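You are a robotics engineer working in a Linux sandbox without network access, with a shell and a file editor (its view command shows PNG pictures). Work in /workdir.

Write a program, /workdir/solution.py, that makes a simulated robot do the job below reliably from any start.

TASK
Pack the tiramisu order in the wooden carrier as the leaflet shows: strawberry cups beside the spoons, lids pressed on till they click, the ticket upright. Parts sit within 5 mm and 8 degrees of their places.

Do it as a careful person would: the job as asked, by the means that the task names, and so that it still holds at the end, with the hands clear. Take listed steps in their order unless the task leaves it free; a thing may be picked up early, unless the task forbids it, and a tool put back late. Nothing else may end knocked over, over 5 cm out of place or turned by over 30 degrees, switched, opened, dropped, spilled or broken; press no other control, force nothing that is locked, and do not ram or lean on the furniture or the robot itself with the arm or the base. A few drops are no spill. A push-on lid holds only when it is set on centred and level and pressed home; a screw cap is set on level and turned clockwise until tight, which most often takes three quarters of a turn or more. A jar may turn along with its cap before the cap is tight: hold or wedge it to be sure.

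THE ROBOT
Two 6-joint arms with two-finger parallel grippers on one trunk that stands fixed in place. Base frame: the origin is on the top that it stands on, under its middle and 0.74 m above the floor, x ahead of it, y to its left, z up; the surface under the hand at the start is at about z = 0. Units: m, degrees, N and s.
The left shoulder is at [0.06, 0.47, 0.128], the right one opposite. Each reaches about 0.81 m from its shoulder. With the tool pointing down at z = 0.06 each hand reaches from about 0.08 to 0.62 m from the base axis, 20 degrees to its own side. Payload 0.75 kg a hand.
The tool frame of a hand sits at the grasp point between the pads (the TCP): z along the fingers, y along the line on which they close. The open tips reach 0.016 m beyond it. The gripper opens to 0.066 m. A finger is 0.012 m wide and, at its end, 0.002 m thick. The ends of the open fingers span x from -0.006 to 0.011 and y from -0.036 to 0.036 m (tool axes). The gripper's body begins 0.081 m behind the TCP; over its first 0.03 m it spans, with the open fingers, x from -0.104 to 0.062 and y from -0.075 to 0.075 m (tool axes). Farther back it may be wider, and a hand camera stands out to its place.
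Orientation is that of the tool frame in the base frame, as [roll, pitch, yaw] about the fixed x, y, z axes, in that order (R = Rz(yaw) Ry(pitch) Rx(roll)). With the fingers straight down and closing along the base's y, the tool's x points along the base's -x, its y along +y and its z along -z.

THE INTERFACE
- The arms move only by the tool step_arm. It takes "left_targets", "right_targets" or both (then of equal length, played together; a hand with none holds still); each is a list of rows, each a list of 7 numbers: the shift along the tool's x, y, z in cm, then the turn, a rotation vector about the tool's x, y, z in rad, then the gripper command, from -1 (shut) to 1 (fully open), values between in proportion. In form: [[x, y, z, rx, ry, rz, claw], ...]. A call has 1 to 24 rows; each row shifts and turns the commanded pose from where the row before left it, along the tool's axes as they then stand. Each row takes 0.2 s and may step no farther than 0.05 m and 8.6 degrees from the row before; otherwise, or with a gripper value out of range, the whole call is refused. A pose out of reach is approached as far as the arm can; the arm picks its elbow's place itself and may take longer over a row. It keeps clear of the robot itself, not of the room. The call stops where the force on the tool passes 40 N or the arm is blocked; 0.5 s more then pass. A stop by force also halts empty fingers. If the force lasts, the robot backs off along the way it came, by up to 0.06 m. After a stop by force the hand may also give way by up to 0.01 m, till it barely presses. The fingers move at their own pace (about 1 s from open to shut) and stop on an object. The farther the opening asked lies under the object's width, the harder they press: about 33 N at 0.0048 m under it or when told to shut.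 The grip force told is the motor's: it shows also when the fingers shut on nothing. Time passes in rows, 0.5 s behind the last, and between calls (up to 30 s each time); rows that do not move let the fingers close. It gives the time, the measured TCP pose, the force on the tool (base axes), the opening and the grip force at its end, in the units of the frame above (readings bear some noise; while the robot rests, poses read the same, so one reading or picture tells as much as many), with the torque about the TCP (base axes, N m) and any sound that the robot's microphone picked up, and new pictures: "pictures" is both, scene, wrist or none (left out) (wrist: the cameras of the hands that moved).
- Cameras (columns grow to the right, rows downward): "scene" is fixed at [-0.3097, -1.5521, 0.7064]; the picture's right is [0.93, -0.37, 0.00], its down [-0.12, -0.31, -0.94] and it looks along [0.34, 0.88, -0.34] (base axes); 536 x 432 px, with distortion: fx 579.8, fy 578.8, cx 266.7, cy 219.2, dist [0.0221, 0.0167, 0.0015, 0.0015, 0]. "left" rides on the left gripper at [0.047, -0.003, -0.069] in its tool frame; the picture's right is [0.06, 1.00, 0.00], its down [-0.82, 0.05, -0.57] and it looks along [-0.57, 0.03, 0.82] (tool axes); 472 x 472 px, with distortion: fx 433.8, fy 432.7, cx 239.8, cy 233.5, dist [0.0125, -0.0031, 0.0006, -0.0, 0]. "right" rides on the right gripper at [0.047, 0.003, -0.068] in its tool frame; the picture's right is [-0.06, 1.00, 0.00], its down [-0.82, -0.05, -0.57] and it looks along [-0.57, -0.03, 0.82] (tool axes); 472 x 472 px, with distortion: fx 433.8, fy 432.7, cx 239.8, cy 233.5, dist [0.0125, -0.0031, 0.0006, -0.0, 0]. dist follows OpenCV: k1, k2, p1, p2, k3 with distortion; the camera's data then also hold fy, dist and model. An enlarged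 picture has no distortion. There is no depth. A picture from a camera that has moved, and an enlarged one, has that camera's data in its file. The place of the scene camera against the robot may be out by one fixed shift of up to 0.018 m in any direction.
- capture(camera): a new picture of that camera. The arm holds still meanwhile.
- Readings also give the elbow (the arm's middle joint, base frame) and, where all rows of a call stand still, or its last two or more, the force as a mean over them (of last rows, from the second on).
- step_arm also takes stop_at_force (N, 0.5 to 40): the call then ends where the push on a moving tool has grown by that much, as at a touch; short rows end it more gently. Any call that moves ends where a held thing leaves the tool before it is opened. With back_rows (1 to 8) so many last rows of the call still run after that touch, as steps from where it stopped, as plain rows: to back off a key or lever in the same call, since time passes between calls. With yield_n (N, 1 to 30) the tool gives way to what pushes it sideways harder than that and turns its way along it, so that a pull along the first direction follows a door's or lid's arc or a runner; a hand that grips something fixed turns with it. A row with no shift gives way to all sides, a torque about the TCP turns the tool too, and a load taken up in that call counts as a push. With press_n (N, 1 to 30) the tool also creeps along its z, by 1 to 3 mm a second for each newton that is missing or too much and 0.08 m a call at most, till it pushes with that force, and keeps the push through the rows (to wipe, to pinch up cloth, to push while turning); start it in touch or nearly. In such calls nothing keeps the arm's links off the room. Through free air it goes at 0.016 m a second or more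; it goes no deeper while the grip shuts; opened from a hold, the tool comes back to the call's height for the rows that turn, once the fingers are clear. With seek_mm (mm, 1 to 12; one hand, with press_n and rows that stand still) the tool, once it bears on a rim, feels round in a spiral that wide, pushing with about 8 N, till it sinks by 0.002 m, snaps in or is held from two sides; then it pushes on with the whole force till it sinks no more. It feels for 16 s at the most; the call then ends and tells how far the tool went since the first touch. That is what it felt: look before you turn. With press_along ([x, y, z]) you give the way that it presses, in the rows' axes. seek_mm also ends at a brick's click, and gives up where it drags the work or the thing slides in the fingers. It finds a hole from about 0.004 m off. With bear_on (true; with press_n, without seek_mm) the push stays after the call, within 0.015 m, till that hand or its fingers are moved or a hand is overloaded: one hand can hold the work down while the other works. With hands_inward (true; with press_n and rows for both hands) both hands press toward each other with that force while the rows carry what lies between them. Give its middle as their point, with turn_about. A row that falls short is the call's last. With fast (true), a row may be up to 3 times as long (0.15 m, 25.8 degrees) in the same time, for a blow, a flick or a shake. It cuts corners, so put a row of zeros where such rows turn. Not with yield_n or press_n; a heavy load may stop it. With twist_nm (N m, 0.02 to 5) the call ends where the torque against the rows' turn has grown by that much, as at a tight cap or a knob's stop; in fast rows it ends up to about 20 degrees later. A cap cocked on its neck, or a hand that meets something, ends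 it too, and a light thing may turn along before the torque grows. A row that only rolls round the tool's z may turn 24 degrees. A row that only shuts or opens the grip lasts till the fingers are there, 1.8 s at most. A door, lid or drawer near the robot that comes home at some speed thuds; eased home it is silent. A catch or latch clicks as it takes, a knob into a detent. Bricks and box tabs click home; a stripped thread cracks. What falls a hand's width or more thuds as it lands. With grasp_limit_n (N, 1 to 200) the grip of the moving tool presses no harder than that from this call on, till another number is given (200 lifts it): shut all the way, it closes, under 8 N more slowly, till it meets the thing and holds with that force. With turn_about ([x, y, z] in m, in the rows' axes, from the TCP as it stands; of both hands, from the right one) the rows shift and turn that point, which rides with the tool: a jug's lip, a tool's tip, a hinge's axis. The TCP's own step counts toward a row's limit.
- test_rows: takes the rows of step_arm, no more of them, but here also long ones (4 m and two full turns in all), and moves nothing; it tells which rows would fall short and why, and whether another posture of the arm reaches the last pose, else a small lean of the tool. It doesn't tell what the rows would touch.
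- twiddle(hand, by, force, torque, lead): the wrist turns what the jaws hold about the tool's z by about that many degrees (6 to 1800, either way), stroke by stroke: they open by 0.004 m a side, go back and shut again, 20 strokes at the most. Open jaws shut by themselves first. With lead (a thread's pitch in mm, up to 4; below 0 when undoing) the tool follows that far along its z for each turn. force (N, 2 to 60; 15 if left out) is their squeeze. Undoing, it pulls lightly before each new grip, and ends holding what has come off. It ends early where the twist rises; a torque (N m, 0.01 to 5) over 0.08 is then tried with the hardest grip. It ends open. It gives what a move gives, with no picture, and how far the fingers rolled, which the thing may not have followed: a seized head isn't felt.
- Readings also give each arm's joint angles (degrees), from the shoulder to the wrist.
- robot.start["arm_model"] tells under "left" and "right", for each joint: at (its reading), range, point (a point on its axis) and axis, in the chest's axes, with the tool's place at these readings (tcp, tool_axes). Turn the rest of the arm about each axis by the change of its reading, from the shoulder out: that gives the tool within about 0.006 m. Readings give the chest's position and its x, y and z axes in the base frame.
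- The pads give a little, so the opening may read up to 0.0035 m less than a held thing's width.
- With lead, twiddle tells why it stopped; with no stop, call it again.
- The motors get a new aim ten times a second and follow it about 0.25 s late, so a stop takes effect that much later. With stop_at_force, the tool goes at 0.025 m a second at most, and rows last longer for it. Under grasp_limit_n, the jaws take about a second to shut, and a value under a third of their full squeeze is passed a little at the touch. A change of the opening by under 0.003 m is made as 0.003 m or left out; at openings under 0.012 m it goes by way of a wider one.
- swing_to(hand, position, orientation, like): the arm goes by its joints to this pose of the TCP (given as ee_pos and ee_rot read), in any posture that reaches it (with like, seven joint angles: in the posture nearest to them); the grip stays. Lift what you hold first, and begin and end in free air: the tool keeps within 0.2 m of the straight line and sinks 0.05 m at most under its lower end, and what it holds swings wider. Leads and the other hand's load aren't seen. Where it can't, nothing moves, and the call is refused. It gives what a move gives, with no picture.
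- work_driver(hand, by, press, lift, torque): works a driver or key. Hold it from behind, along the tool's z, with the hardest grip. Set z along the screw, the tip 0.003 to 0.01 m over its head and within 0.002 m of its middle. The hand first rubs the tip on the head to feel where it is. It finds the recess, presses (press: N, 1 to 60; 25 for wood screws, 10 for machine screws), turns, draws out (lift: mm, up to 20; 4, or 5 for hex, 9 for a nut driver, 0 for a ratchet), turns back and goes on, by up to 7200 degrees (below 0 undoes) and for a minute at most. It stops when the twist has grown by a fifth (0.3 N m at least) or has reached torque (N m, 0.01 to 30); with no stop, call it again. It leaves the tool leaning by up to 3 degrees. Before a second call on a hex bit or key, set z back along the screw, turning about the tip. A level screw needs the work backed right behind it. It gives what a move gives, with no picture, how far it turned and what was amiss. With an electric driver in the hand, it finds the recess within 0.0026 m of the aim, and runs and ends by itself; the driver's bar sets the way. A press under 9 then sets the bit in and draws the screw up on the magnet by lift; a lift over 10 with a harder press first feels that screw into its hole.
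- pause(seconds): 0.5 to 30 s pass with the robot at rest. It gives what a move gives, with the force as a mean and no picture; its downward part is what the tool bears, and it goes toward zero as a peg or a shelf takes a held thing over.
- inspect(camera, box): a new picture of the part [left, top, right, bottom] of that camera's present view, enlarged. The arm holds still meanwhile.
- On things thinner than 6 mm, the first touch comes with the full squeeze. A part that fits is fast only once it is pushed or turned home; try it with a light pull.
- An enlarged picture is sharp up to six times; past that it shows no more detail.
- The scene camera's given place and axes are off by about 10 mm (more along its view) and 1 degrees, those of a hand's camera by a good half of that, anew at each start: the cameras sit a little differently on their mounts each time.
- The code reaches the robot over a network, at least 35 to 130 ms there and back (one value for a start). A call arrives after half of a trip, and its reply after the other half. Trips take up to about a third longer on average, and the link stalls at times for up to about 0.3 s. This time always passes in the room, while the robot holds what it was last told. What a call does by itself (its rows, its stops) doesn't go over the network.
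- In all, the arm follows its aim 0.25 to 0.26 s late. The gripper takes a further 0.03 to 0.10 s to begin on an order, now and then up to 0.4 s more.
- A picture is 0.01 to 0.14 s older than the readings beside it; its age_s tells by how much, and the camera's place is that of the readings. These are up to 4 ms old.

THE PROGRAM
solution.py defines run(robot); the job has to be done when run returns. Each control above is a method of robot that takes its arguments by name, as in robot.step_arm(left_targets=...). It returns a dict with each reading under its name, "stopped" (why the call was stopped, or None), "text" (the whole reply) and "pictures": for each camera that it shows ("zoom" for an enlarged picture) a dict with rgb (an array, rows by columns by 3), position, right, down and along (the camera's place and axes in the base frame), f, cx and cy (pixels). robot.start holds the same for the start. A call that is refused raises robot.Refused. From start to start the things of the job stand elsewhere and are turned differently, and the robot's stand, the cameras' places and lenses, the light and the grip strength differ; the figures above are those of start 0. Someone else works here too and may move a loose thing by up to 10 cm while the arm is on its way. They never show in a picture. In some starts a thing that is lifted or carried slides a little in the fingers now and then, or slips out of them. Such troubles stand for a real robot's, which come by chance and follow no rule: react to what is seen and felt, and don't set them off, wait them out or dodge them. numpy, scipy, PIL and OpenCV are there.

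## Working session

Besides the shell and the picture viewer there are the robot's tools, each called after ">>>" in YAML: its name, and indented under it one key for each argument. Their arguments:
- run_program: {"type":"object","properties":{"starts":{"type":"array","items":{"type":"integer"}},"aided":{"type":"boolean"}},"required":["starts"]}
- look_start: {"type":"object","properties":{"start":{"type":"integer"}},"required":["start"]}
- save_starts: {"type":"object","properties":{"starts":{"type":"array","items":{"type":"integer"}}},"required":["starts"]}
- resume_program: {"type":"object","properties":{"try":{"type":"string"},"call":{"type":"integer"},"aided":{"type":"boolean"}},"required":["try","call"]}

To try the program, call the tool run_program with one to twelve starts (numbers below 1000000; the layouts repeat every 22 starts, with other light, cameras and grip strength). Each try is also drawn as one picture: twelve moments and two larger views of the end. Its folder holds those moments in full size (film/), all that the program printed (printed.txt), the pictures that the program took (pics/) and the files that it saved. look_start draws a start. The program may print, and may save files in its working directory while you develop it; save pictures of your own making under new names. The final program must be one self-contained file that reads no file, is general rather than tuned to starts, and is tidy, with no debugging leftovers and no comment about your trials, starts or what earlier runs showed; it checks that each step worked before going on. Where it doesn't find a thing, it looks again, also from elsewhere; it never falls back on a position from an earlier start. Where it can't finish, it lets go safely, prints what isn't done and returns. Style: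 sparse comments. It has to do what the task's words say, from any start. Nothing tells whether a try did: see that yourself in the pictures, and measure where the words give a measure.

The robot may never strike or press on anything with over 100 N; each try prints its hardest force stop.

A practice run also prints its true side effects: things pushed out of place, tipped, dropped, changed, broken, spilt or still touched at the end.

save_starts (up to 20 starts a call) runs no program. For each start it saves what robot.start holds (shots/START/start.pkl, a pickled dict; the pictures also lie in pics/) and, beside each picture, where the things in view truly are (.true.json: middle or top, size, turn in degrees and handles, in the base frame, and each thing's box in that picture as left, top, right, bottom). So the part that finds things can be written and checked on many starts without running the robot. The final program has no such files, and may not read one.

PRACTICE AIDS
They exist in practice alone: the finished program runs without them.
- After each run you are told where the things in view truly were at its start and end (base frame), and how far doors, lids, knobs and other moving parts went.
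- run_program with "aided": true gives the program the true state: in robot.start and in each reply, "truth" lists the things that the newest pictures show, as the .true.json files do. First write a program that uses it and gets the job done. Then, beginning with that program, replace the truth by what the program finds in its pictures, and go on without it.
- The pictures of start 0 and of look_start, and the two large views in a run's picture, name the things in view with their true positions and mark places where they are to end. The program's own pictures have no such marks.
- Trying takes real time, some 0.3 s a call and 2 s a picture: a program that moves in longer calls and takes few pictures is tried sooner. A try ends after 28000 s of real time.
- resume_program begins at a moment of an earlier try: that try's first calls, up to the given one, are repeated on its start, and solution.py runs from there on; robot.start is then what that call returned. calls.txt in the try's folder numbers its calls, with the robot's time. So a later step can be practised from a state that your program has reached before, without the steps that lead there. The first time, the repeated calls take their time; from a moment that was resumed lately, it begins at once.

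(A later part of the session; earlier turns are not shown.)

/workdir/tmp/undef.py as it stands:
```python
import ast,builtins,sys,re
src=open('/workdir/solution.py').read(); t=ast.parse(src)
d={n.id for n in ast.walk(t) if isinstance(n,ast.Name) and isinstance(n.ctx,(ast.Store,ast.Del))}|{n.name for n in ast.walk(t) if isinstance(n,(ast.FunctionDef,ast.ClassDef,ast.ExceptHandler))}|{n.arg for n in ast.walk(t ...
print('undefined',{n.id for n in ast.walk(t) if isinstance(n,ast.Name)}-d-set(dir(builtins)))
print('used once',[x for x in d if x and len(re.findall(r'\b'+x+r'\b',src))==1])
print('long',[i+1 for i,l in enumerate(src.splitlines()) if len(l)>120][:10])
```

View /workdir/tmp/m.png

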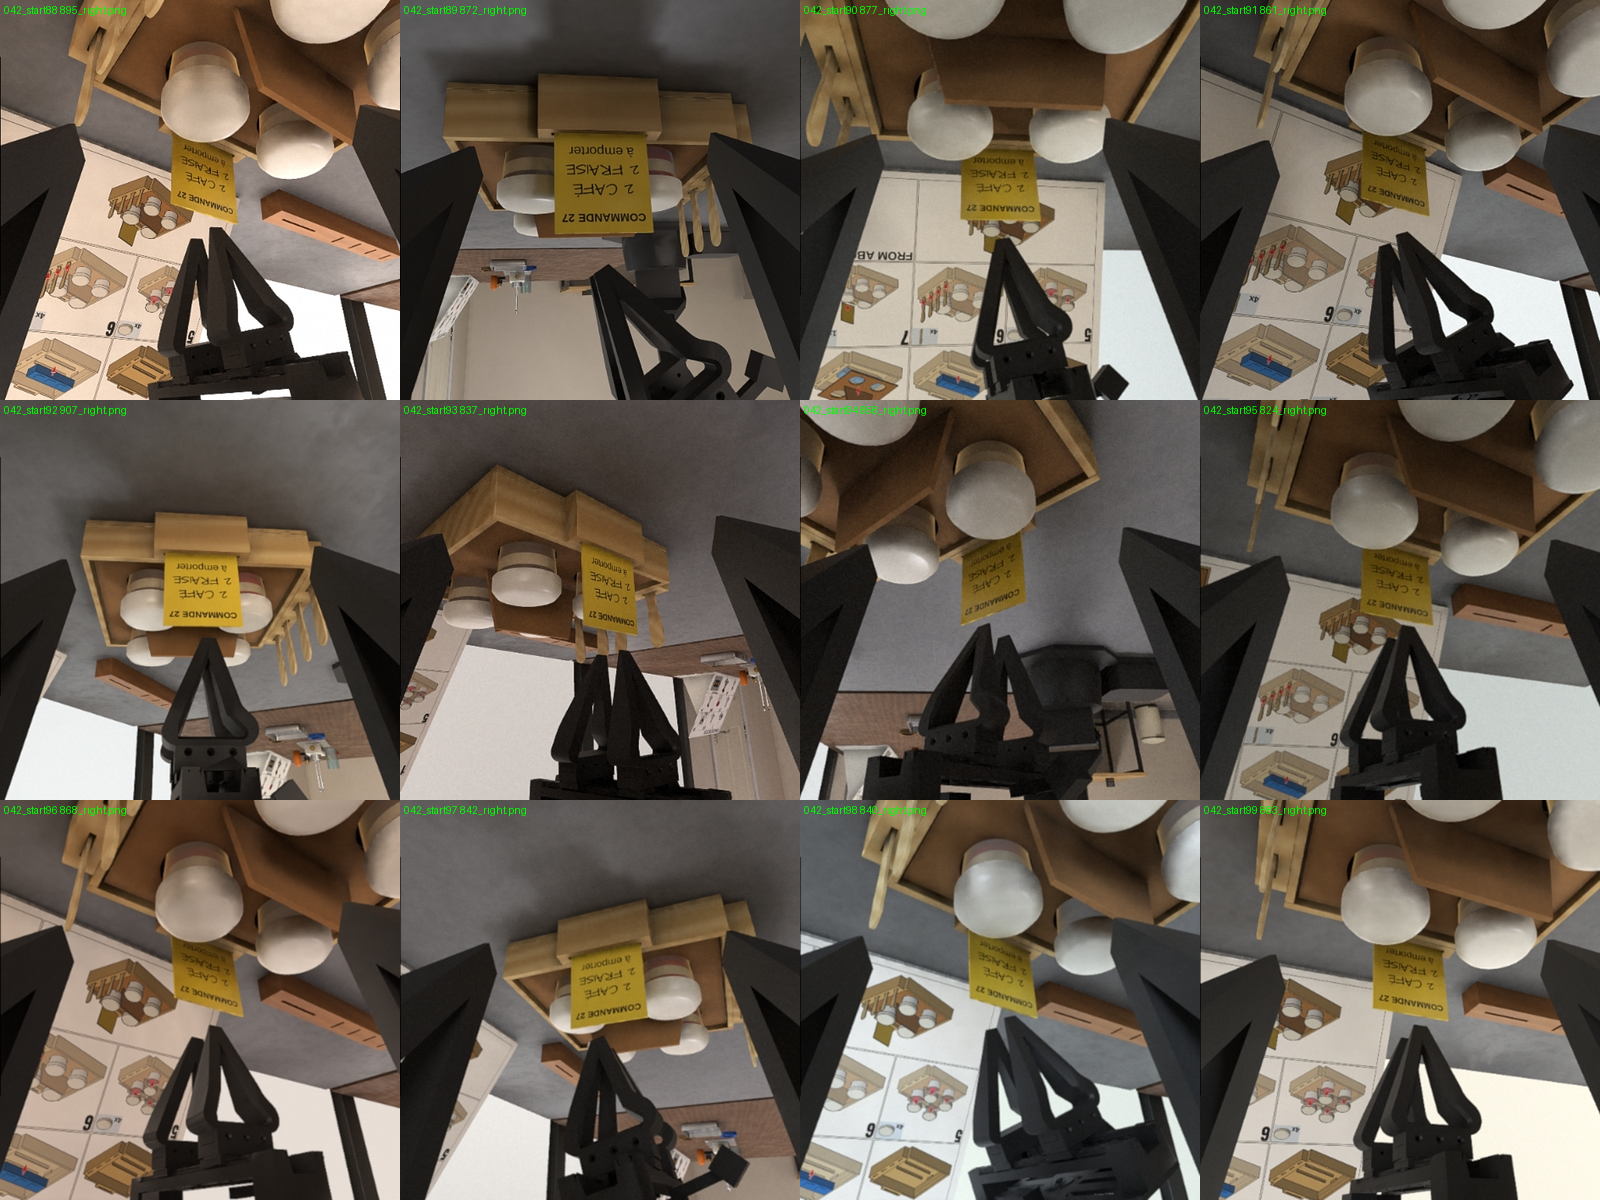

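```bash
cd /workdir && cat build.py; cat src/a_math.py src/b_shapes.py src/b_things.py
```

```text
import sys,glob
parts=sorted(glob.glob('/workdir/src/*.py'))+sys.argv[1:]
open('/workdir/solution.py','w').write('\n'.join(open(p).read().rstrip('\n')+'\n' for p in parts).replace('\n\n\n\n','\n\n\n'))
"""Packs the tiramisu order: ice pack, pot holder, cups, lids, spoons, ticket.

Known shapes are fitted to the hand cameras' pictures; the same fits calibrate the arms.
"""
import copy
import itertools

import cv2
import numpy as np
from scipy.spatial.transform import Rotation

MM = 1e-3
DEG = np.pi / 180
UP = np.array([0.0, 0.0, 1.0])
HANDS = ("left", "right")


class Trouble(Exception):
    """A step can't be done."""


class Blocked(Trouble):
    """An arm has no way to a pose."""


class Lost(Trouble):
    """A thing isn't seen anywhere."""


class Slipped(Trouble):
    """A held thing has left the fingers."""


# ---------------------------------------------------------------- geometry

def skew(v):
    return np.array([[0, -v[2], v[1]], [v[2], 0, -v[0]], [-v[1], v[0], 0]])


def rot(v):
    angle = np.linalg.norm(v)
    if angle < 1e-12:
        return np.eye(3)
    k = skew(np.asarray(v) / angle)
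    return np.eye(3) + np.sin(angle) * k + (1 - np.cos(angle)) * k @ k


def about(axis, angle):
    """Rotations about a coordinate axis, one for each angle."""
    R = np.zeros(np.shape(angle) + (3, 3))
    i, j = (axis + 1) % 3, (axis + 2) % 3
    R[..., axis, axis] = 1
    R[..., i, i] = R[..., j, j] = np.cos(angle)
    R[..., j, i], R[..., i, j] = np.sin(angle), -np.sin(angle)
    return R


def rotvec(R):
    axis = np.array([R[2, 1] - R[1, 2], R[0, 2] - R[2, 0], R[1, 0] - R[0, 1]]) / 2
    sine, cosine = np.linalg.norm(axis), (np.trace(R) - 1) / 2
    if cosine < -0.9:
        return Rotation.from_matrix(R).as_rotvec()
    return axis * (np.arctan2(sine, cosine) / sine if sine > 1e-12 else 1)


def pose(p=(0, 0, 0), R=None):
    T = np.zeros(np.shape(p)[:-1] + (4, 4)) + np.eye(4)
    T[..., :3, 3] = p
    if R is not None:
        T[..., :3, :3] = R
    return T


def inv(T):
    return pose(-T[:3, :3].T @ T[:3, 3], T[:3, :3].T)


def seen_from(T, cov):
    """The covariance of a twist, in the frame that lies at T in the twist's own."""
    A = adjoint(inv(T))
    return A @ cov @ A.T


def flat(x, y, yaw=0.0, z=0.0):
    return pose((x, y, z), rot(UP * yaw))


def yaw_of(T):
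    return np.arctan2(T[1, 0], T[0, 0])


def apart(A, B):
    return np.linalg.norm((A - B)[:2, 3])


def twist(x):
    return pose(x[:3], rot(x[3:]))


def untwist(T):
    return np.r_[T[:3, 3], rotvec(T[:3, :3])]


def adjoint(T):
    A = np.zeros((6, 6))
    A[:3, :3] = A[3:, 3:] = T[:3, :3]
    A[:3, 3:] = skew(T[:3, 3]) @ T[:3, :3]
    return A


def carry(T, points):
    return np.asarray(points) @ T[:3, :3].T + T[:3, 3]


def blend(A, B, shares):
    """Poses on the straight way from A to B."""
    turn = rotvec(A[:3, :3].T @ B[:3, :3])
    return np.array([pose(A[:3, 3] + (B[:3, 3] - A[:3, 3]) * s, A[:3, :3] @ rot(turn * s)) for s in shares])


def downward(p, heading, tilt=0.0):
    """The tool at p with its camera looking along the heading; tilt swings the fingers that way."""
    return pose(p, about(2, heading) @ about(1, np.pi - tilt))


def shifted(T, by):
    return pose(by) @ T


def raised(T, height):
    return shifted(T, UP * height)


def unit(v):
    return v / np.maximum(np.linalg.norm(v, axis=-1, keepdims=True), 1e-12)


def spread(*sigmas):
    """Covariance of a twist from three shifts in mm and three turns in degrees."""
    return np.diag((np.array(sigmas, float) * np.repeat([MM, DEG], 3)) ** 2)

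# ---------------------------------------------------------------- shapes

RIM, SLOT, CREASE = 0, 1, 2
FINE = 3
TIP = 16.0 * MM


def box(x0, x1, y0, y1, z0, z1):
    return np.array([[x0, y0, z0], [x1, y1, z1]]) * MM


def hides(solids, eye, points, margin=0.0, beyond=False):
    """Which sight lines from the eye to the points, or on beyond them, pass through any of the boxes."""
    ray = np.ascontiguousarray((points - eye).T)
    t = (np.array(solids) + [[-margin], [margin]] - eye)[..., None] / np.where(np.abs(ray) < 1e-9, 1e-9, ray)
    enter, leave = t.min(1).max(1), t.max(1).min(1)
    return ((enter < leave) & (leave > 0) & (beyond | (enter < 1))).any(0)


def circle(radius, z, count, centre=(0, 0)):
    angle = np.arange(count) * 2 * np.pi / count
    radial = np.c_[np.cos(angle), np.sin(angle), np.zeros(count)]
    return np.r_[centre, z] + radius * radial, radial, np.cross(UP, radial)


class Blocks:
    """A thing made of boxes, with slots and round holes in their tops."""

    def __init__(self, tint, solids, slots=(), holes=(), pitch=4 * MM):
        self.tint, self.solids, self.rows = tint, solids, []
        for solid in solids:
            for axis, side in itertools.product(range(3), (0, 1)):
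                if axis == 2 or solid[1, 2] - solid[0, 2] > 4 * MM:  # the walls of a sheet blur with its top
                    self.add_face(solid, axis, side, pitch, CREASE, 1)
        for slot in slots:
            self.add_face(slot, 2, 1, pitch / 2, SLOT, -1)
        for x, y, radius, z in holes:
            points, radial, along = circle(radius, z, 56, (x, y))
            self.add(points, along, -radial, UP, RIM)
        self.points, self.along, self.out, self.face, self.kind = map(np.concatenate, zip(*self.rows))

    def add(self, points, along, out, face, kind):
        vectors = [np.broadcast_to(v, points.shape) for v in (along, out, face)]
        self.rows.append((points, *vectors, np.full(len(points), kind)))

    def add_face(self, solid, axis, side, pitch, kind, sense):
        axes = np.eye(3)
        face = axes[axis] * (2 * side - 1)
        for across, end in itertools.product(set(range(3)) - {axis}, (0, 1)):
            run = 3 - axis - across
            length = solid[1, run] - solid[0, run]
            count = max(1, int(length / pitch))
            points = np.zeros((count, 3))
            points[:, axis], points[:, across] = solid[side, axis], solid[end, across]
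            points[:, run] = solid[0, run] + (np.arange(count) + 0.5) / count * length
            out = axes[across] * (2 * end - 1) * sense
            if kind != SLOT:
                points = points[~self.holds(points + (out - face) * 0.3 * MM)
                                & ~self.holds(points + (face - out) * 0.3 * MM)]
            self.add(points, axes[run], out, face, kind)

    def holds(self, points):
        return np.any([((points > s[0]) & (points < s[1])).all(1) for s in self.solids], axis=0)

    def edges(self, eye):
        sight = unit(eye - self.points)
        brink = (sight * self.out).sum(1) < 0.02
        keep = ((sight * self.face).sum(1) > 0.02) & ~hides(self.solids, eye, self.points, -0.2 * MM)
        outside = self.points + (self.out + self.face) * MM
        backed = hides(self.solids, eye, outside, beyond=True)
        kind = np.where((self.kind == CREASE) & brink & ~backed, RIM, self.kind)
        keep &= np.where(kind == CREASE, self.face[:, 2] > 0.5, brink | (kind == SLOT))
        return self.points[keep], self.along[keep], self.out[keep], kind[keep]


class Hull:
    """A convex thing, known by its outline."""

    def __init__(self, tint, corners):
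        self.tint, self.corners, self.middle = tint, corners, corners.mean(0)

    def edges(self, eye):
        ahead = unit(self.middle - eye)
        across = unit(np.cross(ahead, [0.6, 0.7, 0.1]))
        rays = self.corners - eye
        image = rays @ np.c_[across, np.cross(ahead, across)] / np.maximum(rays @ ahead, 1e-3)[:, None]
        ring = cv2.convexHull(image.astype(np.float32), returnPoints=False).ravel()
        ring = np.r_[ring, ring[0]]
        length = np.r_[0, np.cumsum(np.linalg.norm(np.diff(image[ring], axis=0), axis=1))]
        at = np.interp((np.arange(96) + 0.5) / 96 * length[-1], length, np.arange(len(ring)))
        first, second = self.corners[ring[at.astype(int)]], self.corners[ring[at.astype(int) + 1]]
        points, along = first + (second - first) * (at % 1)[:, None], unit(second - first)
        out = unit(np.cross(along, points - eye))
        out *= np.sign((out * (points - self.middle)).sum(1))[:, None]
        return points, along, out, np.full(len(points), RIM)


class Dessert:
    """What shows of a dessert in its clear cup: its top through the mouth, and two layers of cream."""

    TOP, MOUTH = (24, 54.7), (24.65, 61)
    CREAM = (((21.45, 15.2), (22.3, 27.1)), ((23.1, 39), (23.8, 49)))

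    def __init__(self, tint):
        self.tint = tint

    def edges(self, eye):
        rows = []
        for (radius, z), (other_radius, other_z) in np.array([(self.TOP, self.MOUTH), (self.MOUTH, self.TOP)]) * MM:
            points, radial, along = circle(radius, z, 72)
            through = eye + (points - eye) * (other_z - eye[2]) / (z - eye[2])
            keep = np.hypot(*through[:, :2].T) < other_radius
            rows.append((points[keep], along[keep], radial[keep], np.full(keep.sum(), RIM)))
        for layer in np.array(self.CREAM) * MM:
            low, high = (circle(*ring, 40)[0] for ring in layer)
            _, radial, along = circle(1, 0, 40)
            slope = unit(high - low)
            facing = (unit(eye - low) * np.cross(along, slope)).sum(1)
            keep = facing > max(0.3, 1.5 * np.linalg.norm(eye - low[0]))
            for points, way in (low, -1), (high, 1):
                rows.append((points[keep], along[keep], way * slope[keep], np.full(keep.sum(), SLOT)))
            for i in np.flatnonzero(facing * np.roll(facing, 1) < 0) if keep.any() else ():
                share = facing[i] / (facing[i] - facing[i - 1])
                a, b = (ring[i] + (ring[i - 1] - ring[i]) * share for ring in (low, high))
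                rows.append((np.linspace(a, b, 7)[1:-1], [slope[i]] * 5, [radial[i]] * 5, [SLOT] * 5))
        return map(np.concatenate, zip(*rows))


def turned(profile):
    """Points on a body of revolution, from (radius, height) in mm."""
    return np.vstack([circle(radius * MM, z * MM, 48)[0] for radius, z in profile])


def rounded(size, radius):
    """Points on a box with round edges that stands on the origin."""
    ball = unit(np.array([p for p in itertools.product(range(-3, 4), repeat=3) if max(map(abs, p)) == 3], float))
    inner = np.array(size) / 2 - radius
    corners = [ball[(ball * s >= 0).all(1)] * radius + inner * s for s in itertools.product((-1, 1), repeat=3)]
    return (np.vstack(corners) + UP * size[2] / 2) * MM


class Plate:
    """A flat thing, thin along x, from its half width at some heights in mm."""

    def __init__(self, tint, profile, thickness):
        self.tint = tint
        half, z = np.array(profile).T * MM
        ring = np.c_[np.zeros(2 * len(z)), np.r_[half, -half[::-1]], np.r_[z, z[::-1]]]
        length = np.r_[0, np.cumsum(np.linalg.norm(np.diff(ring, axis=0), axis=1))]
        ring = np.array([np.interp(np.linspace(0, length[-1], 120), length, c) for c in ring.T]).T
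        middle, along = (ring[1:] + ring[:-1]) / 2, unit(np.diff(ring, axis=0))
        self.face = np.repeat([[1.0, 0, 0], [-1.0, 0, 0]], len(middle), axis=0)
        self.points = np.tile(middle, (2, 1)) + self.face * thickness * MM / 2
        self.along = np.tile(along, (2, 1))
        self.side = np.cross(self.along, [1, 0, 0])

    def edges(self, eye):
        sight = eye - self.points
        face, side = (sight * self.face).sum(1) > 0, (sight * self.side).sum(1) > 0
        keep = face != side
        return (self.points[keep], self.along[keep], (self.face + self.side)[keep], np.full(keep.sum(), RIM))


def finger(width, side):
    """Corners of a finger as its camera sees it, in the tool's frame: seven of its blade, four of its slide."""
    corners = np.array([[7.6, 1.5, 0], [7.6, 0, 0], [-2.4, 0, 0], [15.3, 19.7, -40], [-22.2, 5.5, -55], [19, 25, -55],
                        [19, 5.5, -55], [20.3, 5, -55], [20.3, 40, -55], [-22, 5.5, -55], [-22, 40, -55]]) * MM
    return (corners + [0, width / 2, TIP]) * [1, side, 1]


class Fingers:
    tint = "dark"

    def __init__(self, width):
        rows = []
        for side in (-1, 1):
            c = finger(width, side)
            for a, b, count, out in ((0, 3, 30, (1, side, 1)), (0, 1, 1, (1, 0, 1)),
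                                     (1, 2, 8, (0, -side, 1)), (2, 4, 30, (-1, -side, 0))):
                share = (np.arange(count)[:, None] + 0.7) / (count + 0.4)
                points = c[a] + (c[b] - c[a]) * share
                rows.append((points, np.tile(unit(c[b] - c[a]), (count, 1)), np.tile(out, (count, 1))))
        self.points, self.along, self.out = map(np.concatenate, zip(*rows))

    def edges(self, eye):
        return self.points, self.along, self.out, np.full(len(self.points), RIM)

# ---------------------------------------------------------------- the parts
# Each part's frame lies under its middle. The carrier's x points to the spoons, its y to the ticket.

class Kind:
    def __init__(self, name, shape, solids, height, turns, round_=False):
        self.name, self.shape, self.solids, self.round = name, shape, solids, round_
        self.height = height * MM  # where its footprint shows best
        self.turns = turns  # how many yaws its footprint allows


def carrier_shape():
    solids = [box(-100, 100, -95, 95, 0, 5), box(100, 120, -80, 80, 0, 40), box(-40, 40, 95, 109, 0, 40)]
    for s in (-1, 1):
        solids += [np.sort(part * [s, s, 1], axis=0) for part in (
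            box(94, 100, -95, 95, 0, 40), box(-100, 100, 89, 95, 0, 40), box(86.2, 94, -89, 89, 5, 31),
            box(-60, 60, 19.5, 22.5, 5, 13), box(77, 80, -14, 14, 5, 13))]
    slots = [box(108, 112.3, y - 9.8, y + 9.8, 0, 40) for y in SPOON_SLOTS]
    return Blocks("wood", solids, slots + [box(-31.5, 31.5, 100.3, 103.7, 0, 40)])


def spoon_profile():
    end = [(8.5 * np.sin(a), 8.5 - 8.5 * np.cos(a)) for a in np.linspace(0, np.pi / 2, 9)]
    half = end + [(8.5 - 2.75 * np.exp(-((z - 47) / 18) ** 2), z) for z in range(11, 47, 4)]
    return half + [(width, 94 - z) for width, z in half[::-1]]


def cup(name, tint):
    return Kind(name, Dessert(tint), [box(-25.5, 25.5, -25.5, 25.5, 0, 60)], 56, 1, True)


FLOOR, LEDGE, LID_SEAT, SPOON_FLOOR, TICKET_FLOOR = np.array([5, 31, 53, 8, 20]) * MM
SPOON_SLOTS = (-60, -20, 20, 60)
RACK_SLOTS = (-5.5, 34.5, 74.5, 114.5)
RACK_TICKET, RACK_FLOOR, RACK_TOP = -85.5, 6 * MM, 30 * MM
HOLES = tuple(itertools.product((42, -42), (48, -48)))
CARRIER = Kind("carrier", carrier_shape(), carrier_shape().solids, 25, 4)
ICE = Kind("ice pack", Hull("blue", rounded((150, 36, 24), 5)), [box(-75, 75, -18, 18, 0, 24)], 14, 1)
CARD = [box(-92.4, 92.4, -87.4, 87.4, 0, 3), box(-45, 45, -2, 2, 3, 58)]
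HOLDER = Kind("pot holder", Blocks("card", CARD, holes=[np.array([x, y, 24.5, 3]) * MM for x, y in HOLES]), CARD, 2, 2)
STRAWBERRY, COFFEE = cup("strawberry cup", "red"), cup("coffee cup", "cocoa")
LID = Kind("lid", Hull("white", turned([(27.8, 0), (28.1, 2), (28.1, 9), (25.8, 14), (23, 16.3)])),
           [box(-28, 28, -28, 28, 0, 16.5)], 9, 1, True)
SPOON = Kind("spoon", Plate("wood", spoon_profile(), 2), [box(-1, 1, -8.5, 8.5, 0, 94)], 47, 1)
TICKET = Kind("ticket", Hull("yellow", rounded((60, 1.5, 85), 0)), [box(-30, 30, -1, 1, 0, 85)], 55, 1)
RACK = Kind("rack", Blocks("card", [box(-16, 16, -135, 135, 0, 30)]), [box(-16, 16, -135, 135, 0, 30)], 20, 1)
LEAFLET = Kind("leaflet", Hull("white", np.zeros((1, 3))), [box(0, 200, -212, 212, 0, 300)], 0, 1)
FLAT, LONG = (SPOON, TICKET), (ICE, HOLDER)
ORDER = [ICE, HOLDER] + [STRAWBERRY] * 2 + [COFFEE] * 2 + [LID] * 4 + [SPOON] * 4 + [TICKET]
```

```bash
cd /workdir && cat src/c_vision.py
```

```text
# ---------------------------------------------------------------- pictures

# hue (degrees) and least saturation in the plane of log(R/G), log(G/B)
TINTS = {"wood": (10, 30, 0.24), "card": (29, 50, 0.3), "yellow": (-8, 15, 0.65), "blue": (-150, -85, 0.4),
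         "red": (70, 115, 0.7), "cocoa": (44, 62, 0.33), "wood or card": (10, 50, 0.24)}


def ramp(x, at, width):
    return np.clip((x - at) / width + 0.5, 0, 1)


class View:
    """One picture of a hand camera, with the arm's readings at that moment."""

    def __init__(self, picture, arm):
        self.picture, self.arm, self.q, self.width = picture, arm, arm.q.copy(), arm.width
        self.rgb = cv2.GaussianBlur(picture["rgb"].astype(np.float32), (0, 0), 0.7)
        self.size = np.array(self.rgb.shape[1::-1])
        self.f = np.array([picture["f"], picture.get("fy", picture["f"])])
        self.c = np.array([picture["cx"], picture["cy"]])
        self.dist = np.array(picture.get("dist", np.zeros(5)), float)
        self.develop()

    def develop(self):
        self.maps = {}
        self.cover(self.arm.mount)
        logs = np.log(cv2.GaussianBlur(self.rgb, (0, 0), 0.8) + 3)
        chroma = logs[..., :2] - logs[..., 1:]
        self.level = logs.mean(2)
        self.grey = self.arm.grey
        if self.grey is None:
            self.grey = np.zeros(2)
            for radius in (0.25, 0.12, 0.06):
                dull = self.free & (np.abs(chroma - self.grey).max(2) < radius) & (self.level > 3.6)
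                if dull.mean() > 0.05:
                    self.grey = np.median(chroma[dull], axis=0)
        a, b = np.moveaxis(chroma - self.grey, 2, 0)
        self.hue, self.saturation, self.warmth = np.arctan2(a, b) / DEG, np.hypot(a, b), a + b
        self.table = min(np.percentile(self.level[self.free], 35), self.arm.table + 0.15)

    @property
    def camera(self):
        return self.arm.tool(self.q) @ self.arm.mount

    def moved(self, q):
        """The same field of view, from another posture."""
        view = copy.copy(self)
        view.q = q
        return view

    def cover(self, mount):
        """Marks the pixels that no finger hides."""
        hidden = np.zeros(self.rgb.shape[:2], np.uint8)
        for side in (-1, 1):
            corners = self.project(carry(inv(mount), finger(self.width, side)), lens=False)
            for part in np.split(corners.round().astype(np.int32), [7]):
                cv2.fillConvexPoly(hidden, cv2.convexHull(part), 1)
        self.free = cv2.dilate(hidden, np.ones((9, 9), np.uint8)) == 0
        self.free[:2] = self.free[-2:] = self.free[:, :3] = self.free[:, -2:] = False

    def project(self, points, lens=True):
        xy = points[:, :2] / np.maximum(points[:, 2:], 0.005)
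        if lens:
            k1, k2, p1, p2 = self.dist[:4]
            x, y = np.clip(xy, -1, 1).T
            r2 = x * x + y * y
            bend = k1 * r2 + k2 * r2 * r2
            xy = xy + np.c_[x * bend + 2 * p1 * x * y + p2 * (r2 + 2 * x * x),
                            y * bend + 2 * p2 * x * y + p1 * (r2 + 2 * y * y)]
        return xy * self.f + self.c

    def shows(self, uv):
        inside = ((uv >= 0) & (uv <= self.size - 1)).all(1)
        u, v = np.clip(uv, 0, self.size - 1).round().astype(int).T
        return inside & self.free[v, u]

    def map(self, tint):
        """How much each pixel looks like that material, 0 to 1."""
        if tint not in self.maps:
            if tint == "white":
                bright = self.level + 2.5 * np.clip(self.warmth, 0, 0.2)  # what lies in shade looks warmer
                m = ramp(bright, self.table + 0.36, 0.4) * ramp(-self.saturation, -0.23, 0.1)
            elif tint == "dark":
                low, high = np.percentile(self.level, (10, 50))
                m = ramp(-self.level, -(low + high) / 2, high - low)
            else:
                low, high, least = TINTS[tint]
                m = (ramp(self.hue, low, 4) * ramp(-self.hue, -high, 4)
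                     * ramp(self.saturation, least, least * 0.8))
            self.maps[tint] = m.astype(np.float32)
        return self.maps[tint]


def sample(image, uv):
    uv = uv.astype(np.float32)
    return cv2.remap(image, uv[..., 0], uv[..., 1], cv2.INTER_LINEAR, borderMode=cv2.BORDER_REPLICATE)


def profiles(image, uv, normal, steps):
    along = np.c_[-normal[:, 1], normal[:, 0]]
    line = uv[:, None] + steps[None, :, None] * normal[:, None]
    return sum(sample(image, line + k * along[:, None]) for k in (-1.5, 0, 1.5)) / 3


def peak(score, steps):
    rows = np.arange(len(score))
    best = score.argmax(1)
    at = np.clip(best, 1, score.shape[1] - 2)
    left, top, right = score[rows, at - 1], score[rows, at], score[rows, at + 1]
    nudge = np.clip(0.5 * (left - right) / np.minimum(left - 2 * top + right, -1e-6), -1, 1)
    return steps[at] + nudge * (steps[1] - steps[0]), np.where(best == at, top, 0)


def find_edges(view, tint, uv, normal, kind, reach):
    """Offset of the edge along each normal, and how far to trust it."""
    offset, weight = np.zeros(len(uv)), np.zeros(len(uv))
    if reach > FINE:
        steps = np.arange(-reach - 4, reach + 4.5)
        near = 1 - 0.3 * (steps[4:-4] / reach) ** 2
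        for which, image, gain in ((RIM, view.map(tint), 1.0), (SLOT, view.level, 1.5)):
            rows = kind == which
            if rows.any():
                line = profiles(image, uv[rows], normal[rows], steps)
                fall = sum(line[:, 4 - k:-4 - k] - line[:, 4 + k:len(steps) - 4 + k] for k in (1, 2, 3, 4))
                offset[rows], strength = peak(fall * gain / 4 * near, steps[4:-4])
                weight[rows] = ramp(strength, 0.4, 0.4)
    else:
        steps = np.arange(-reach - 1.5, reach + 1.6, 0.5)
        line = profiles(view.rgb, uv, normal, steps)
        change = line[:, :-4] - line[:, 4:]
        grey = change.mean(2)
        score = np.sqrt(grey ** 2 + 2 * ((change - grey[..., None]) ** 2).mean(2))
        score = np.where((kind == SLOT)[:, None], grey, score)
        offset, strength = peak(score, steps[2:-2])
        weight = ramp(strength, 8, 10) * np.where(kind == CREASE, 0.3, 1)
    return offset, weight * view.shows(uv + normal * offset[:, None])


class Fit:
    """A shape's pose in the camera's frame, from its edges and a guess with covariance."""

    def __init__(self, view, shape, guess, cov, behind=()):
        self.view, self.shape, self.behind = view, shape, behind
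        self.guess, self.prior, self.M = guess, np.linalg.inv(cov), guess
        self.info, self.support, self.edged, self.count = np.zeros((6, 6)), 0.0, 0.0, 0

    def foresee(self):
        """The covariance that the edges in view would leave."""
        points, uv, normal, kind = self.outline()
        self.solve(points, uv, normal, np.where(kind == CREASE, 0.3, 1), 0.7, rounds=1)
        return self.cov

    def settle(self, reach):
        """Moves the shape onto edges that lie within so many pixels."""
        view, shape = self.view, self.shape
        if reach > 12:
            self.slide(reach)
        for step in (24, 18, 12, 12, 8, 5, 5, FINE, 2, 2):
            if step <= max(reach, FINE):
                points, uv, normal, kind = self.outline()
                if len(points) < 8:
                    return self
                offset, weight = find_edges(view, shape.tint, uv, normal, kind, step)
                self.solve(points, uv + normal * offset[:, None], normal, weight, max(0.7, step / 3))
        sure = kind != CREASE
        miss = np.abs(((view.project(carry(self.M, points)) - uv) * normal).sum(1) - offset)
        good = (weight > 0.25) & (miss < 1.3) & sure
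        inner = sample(view.map(shape.tint), np.array([uv - 3 * normal, uv - 8 * normal])).max(0)
        self.count = int((good & ((inner > 0.3) | (kind != RIM))).sum())
        self.support, self.edged = np.array([self.count, good.sum()]) / max(sure.sum(), 8)
        return self

    def outline(self):
        eye = inv(self.M)[:3, 3]
        points, along, out, kind = self.shape.edges(eye)
        here = carry(self.M, points)
        uv = self.view.project(here)
        tangent = unit(self.view.project(carry(self.M, points + along * 1e-4)) - uv)
        normal = np.c_[-tangent[:, 1], tangent[:, 0]]
        outward = self.view.project(carry(self.M, points + out * 1e-4)) - uv
        normal *= np.where((normal * outward).sum(1) < 0, -1, 1)[:, None]
        keep = (here[:, 2] > 0.02) & self.view.shows(uv)
        for solids, M, alike in self.behind:  # no edge shows against a thing that looks alike
            back = inv(M)
            keep &= ~hides(solids, back[:3, 3], carry(back, here), alike * 4 * MM, alike)
        return points[keep], uv[keep], normal[keep], kind[keep]

    def slide(self, reach):
        """Shifts the whole outline to where the colours suit it best."""
        points, uv, normal, kind = self.outline()
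        rim = kind == RIM
        if rim.sum() < 8:
            return
        points, uv, normal = points[rim], uv[rim], normal[rim]
        image = np.where(self.view.free, self.view.map(self.shape.tint), np.nan)
        grid = np.arange(-reach, reach + 1, 3.0)
        shifts = np.stack(np.meshgrid(grid, grid), -1).reshape(-1, 1, 2)
        score = sum(np.nan_to_num(sample(image, uv + shifts - k * normal)
                                  - sample(image, uv + shifts + k * normal)).mean(1) for k in (3, 8))
        best = shifts[np.argmax(score - 0.15 * (shifts[:, 0] ** 2).sum(1) / reach ** 2), 0]
        self.solve(points, uv + best, normal, np.full(len(uv), 0.3), 30)

    def solve(self, points, target, normal, weight, scale, rounds=4):
        for _ in range(rounds):
            here = carry(self.M, points)
            miss = ((self.view.project(here) - target) * normal).sum(1)
            slope = normal * self.view.f / here[:, 2:]
            slope = np.c_[slope, -(slope * here[:, :2]).sum(1) / here[:, 2]] @ self.M[:3, :3]
            J = np.c_[slope, np.cross(points, slope)]
            # neighbouring samples share their errors
            w = weight / (1 + (miss / scale) ** 2) ** 2 / (4 * min(scale, 2) ** 2)
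            self.info = J.T @ (J * w[:, None])
            pull = J.T @ (w * miss) + self.prior @ untwist(inv(self.guess) @ self.M)
            self.M = self.M @ twist(-np.linalg.solve(self.info + self.prior, pull))

    @property
    def cov(self):
        return np.linalg.inv(self.info + self.prior)

    @property
    def good(self):
        return self.support > 0.4 and self.support + self.edged > 1.2 and self.count >= 20

    @property
    def T(self):
        """Where the shape is as the camera's arm reckons."""
        return self.view.camera @ self.M
```

```bash
cd /workdir && python3 build.py && python3 tmp/undef.py && python3 -m py_compile solution.py && cp solution.py tmp/final_043.py && wc -l solution.py && grep -nE "open\(|pickle|truth|import |print\(" solution.py && md5sum solution.py
```

```text
undefined set()
used once []
long []
1953 solution.py
5:import copy
6:import itertools
8:import cv2
9:import numpy as np
10:from scipy.spatial.transform import Rotation
1943:        print(f"Stopped, as {trouble}. Not packed: {', '.join(kind.name for kind, _ in steps)}.")
1946:            print(f"Not confirmed: that the {thing.kind.name} sits in its place.")
1953:            print(f"The {arm.hand} arm isn't parked, as {trouble}.")
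c946ac248f6a2b38fe0991a800a80688  solution.py
```

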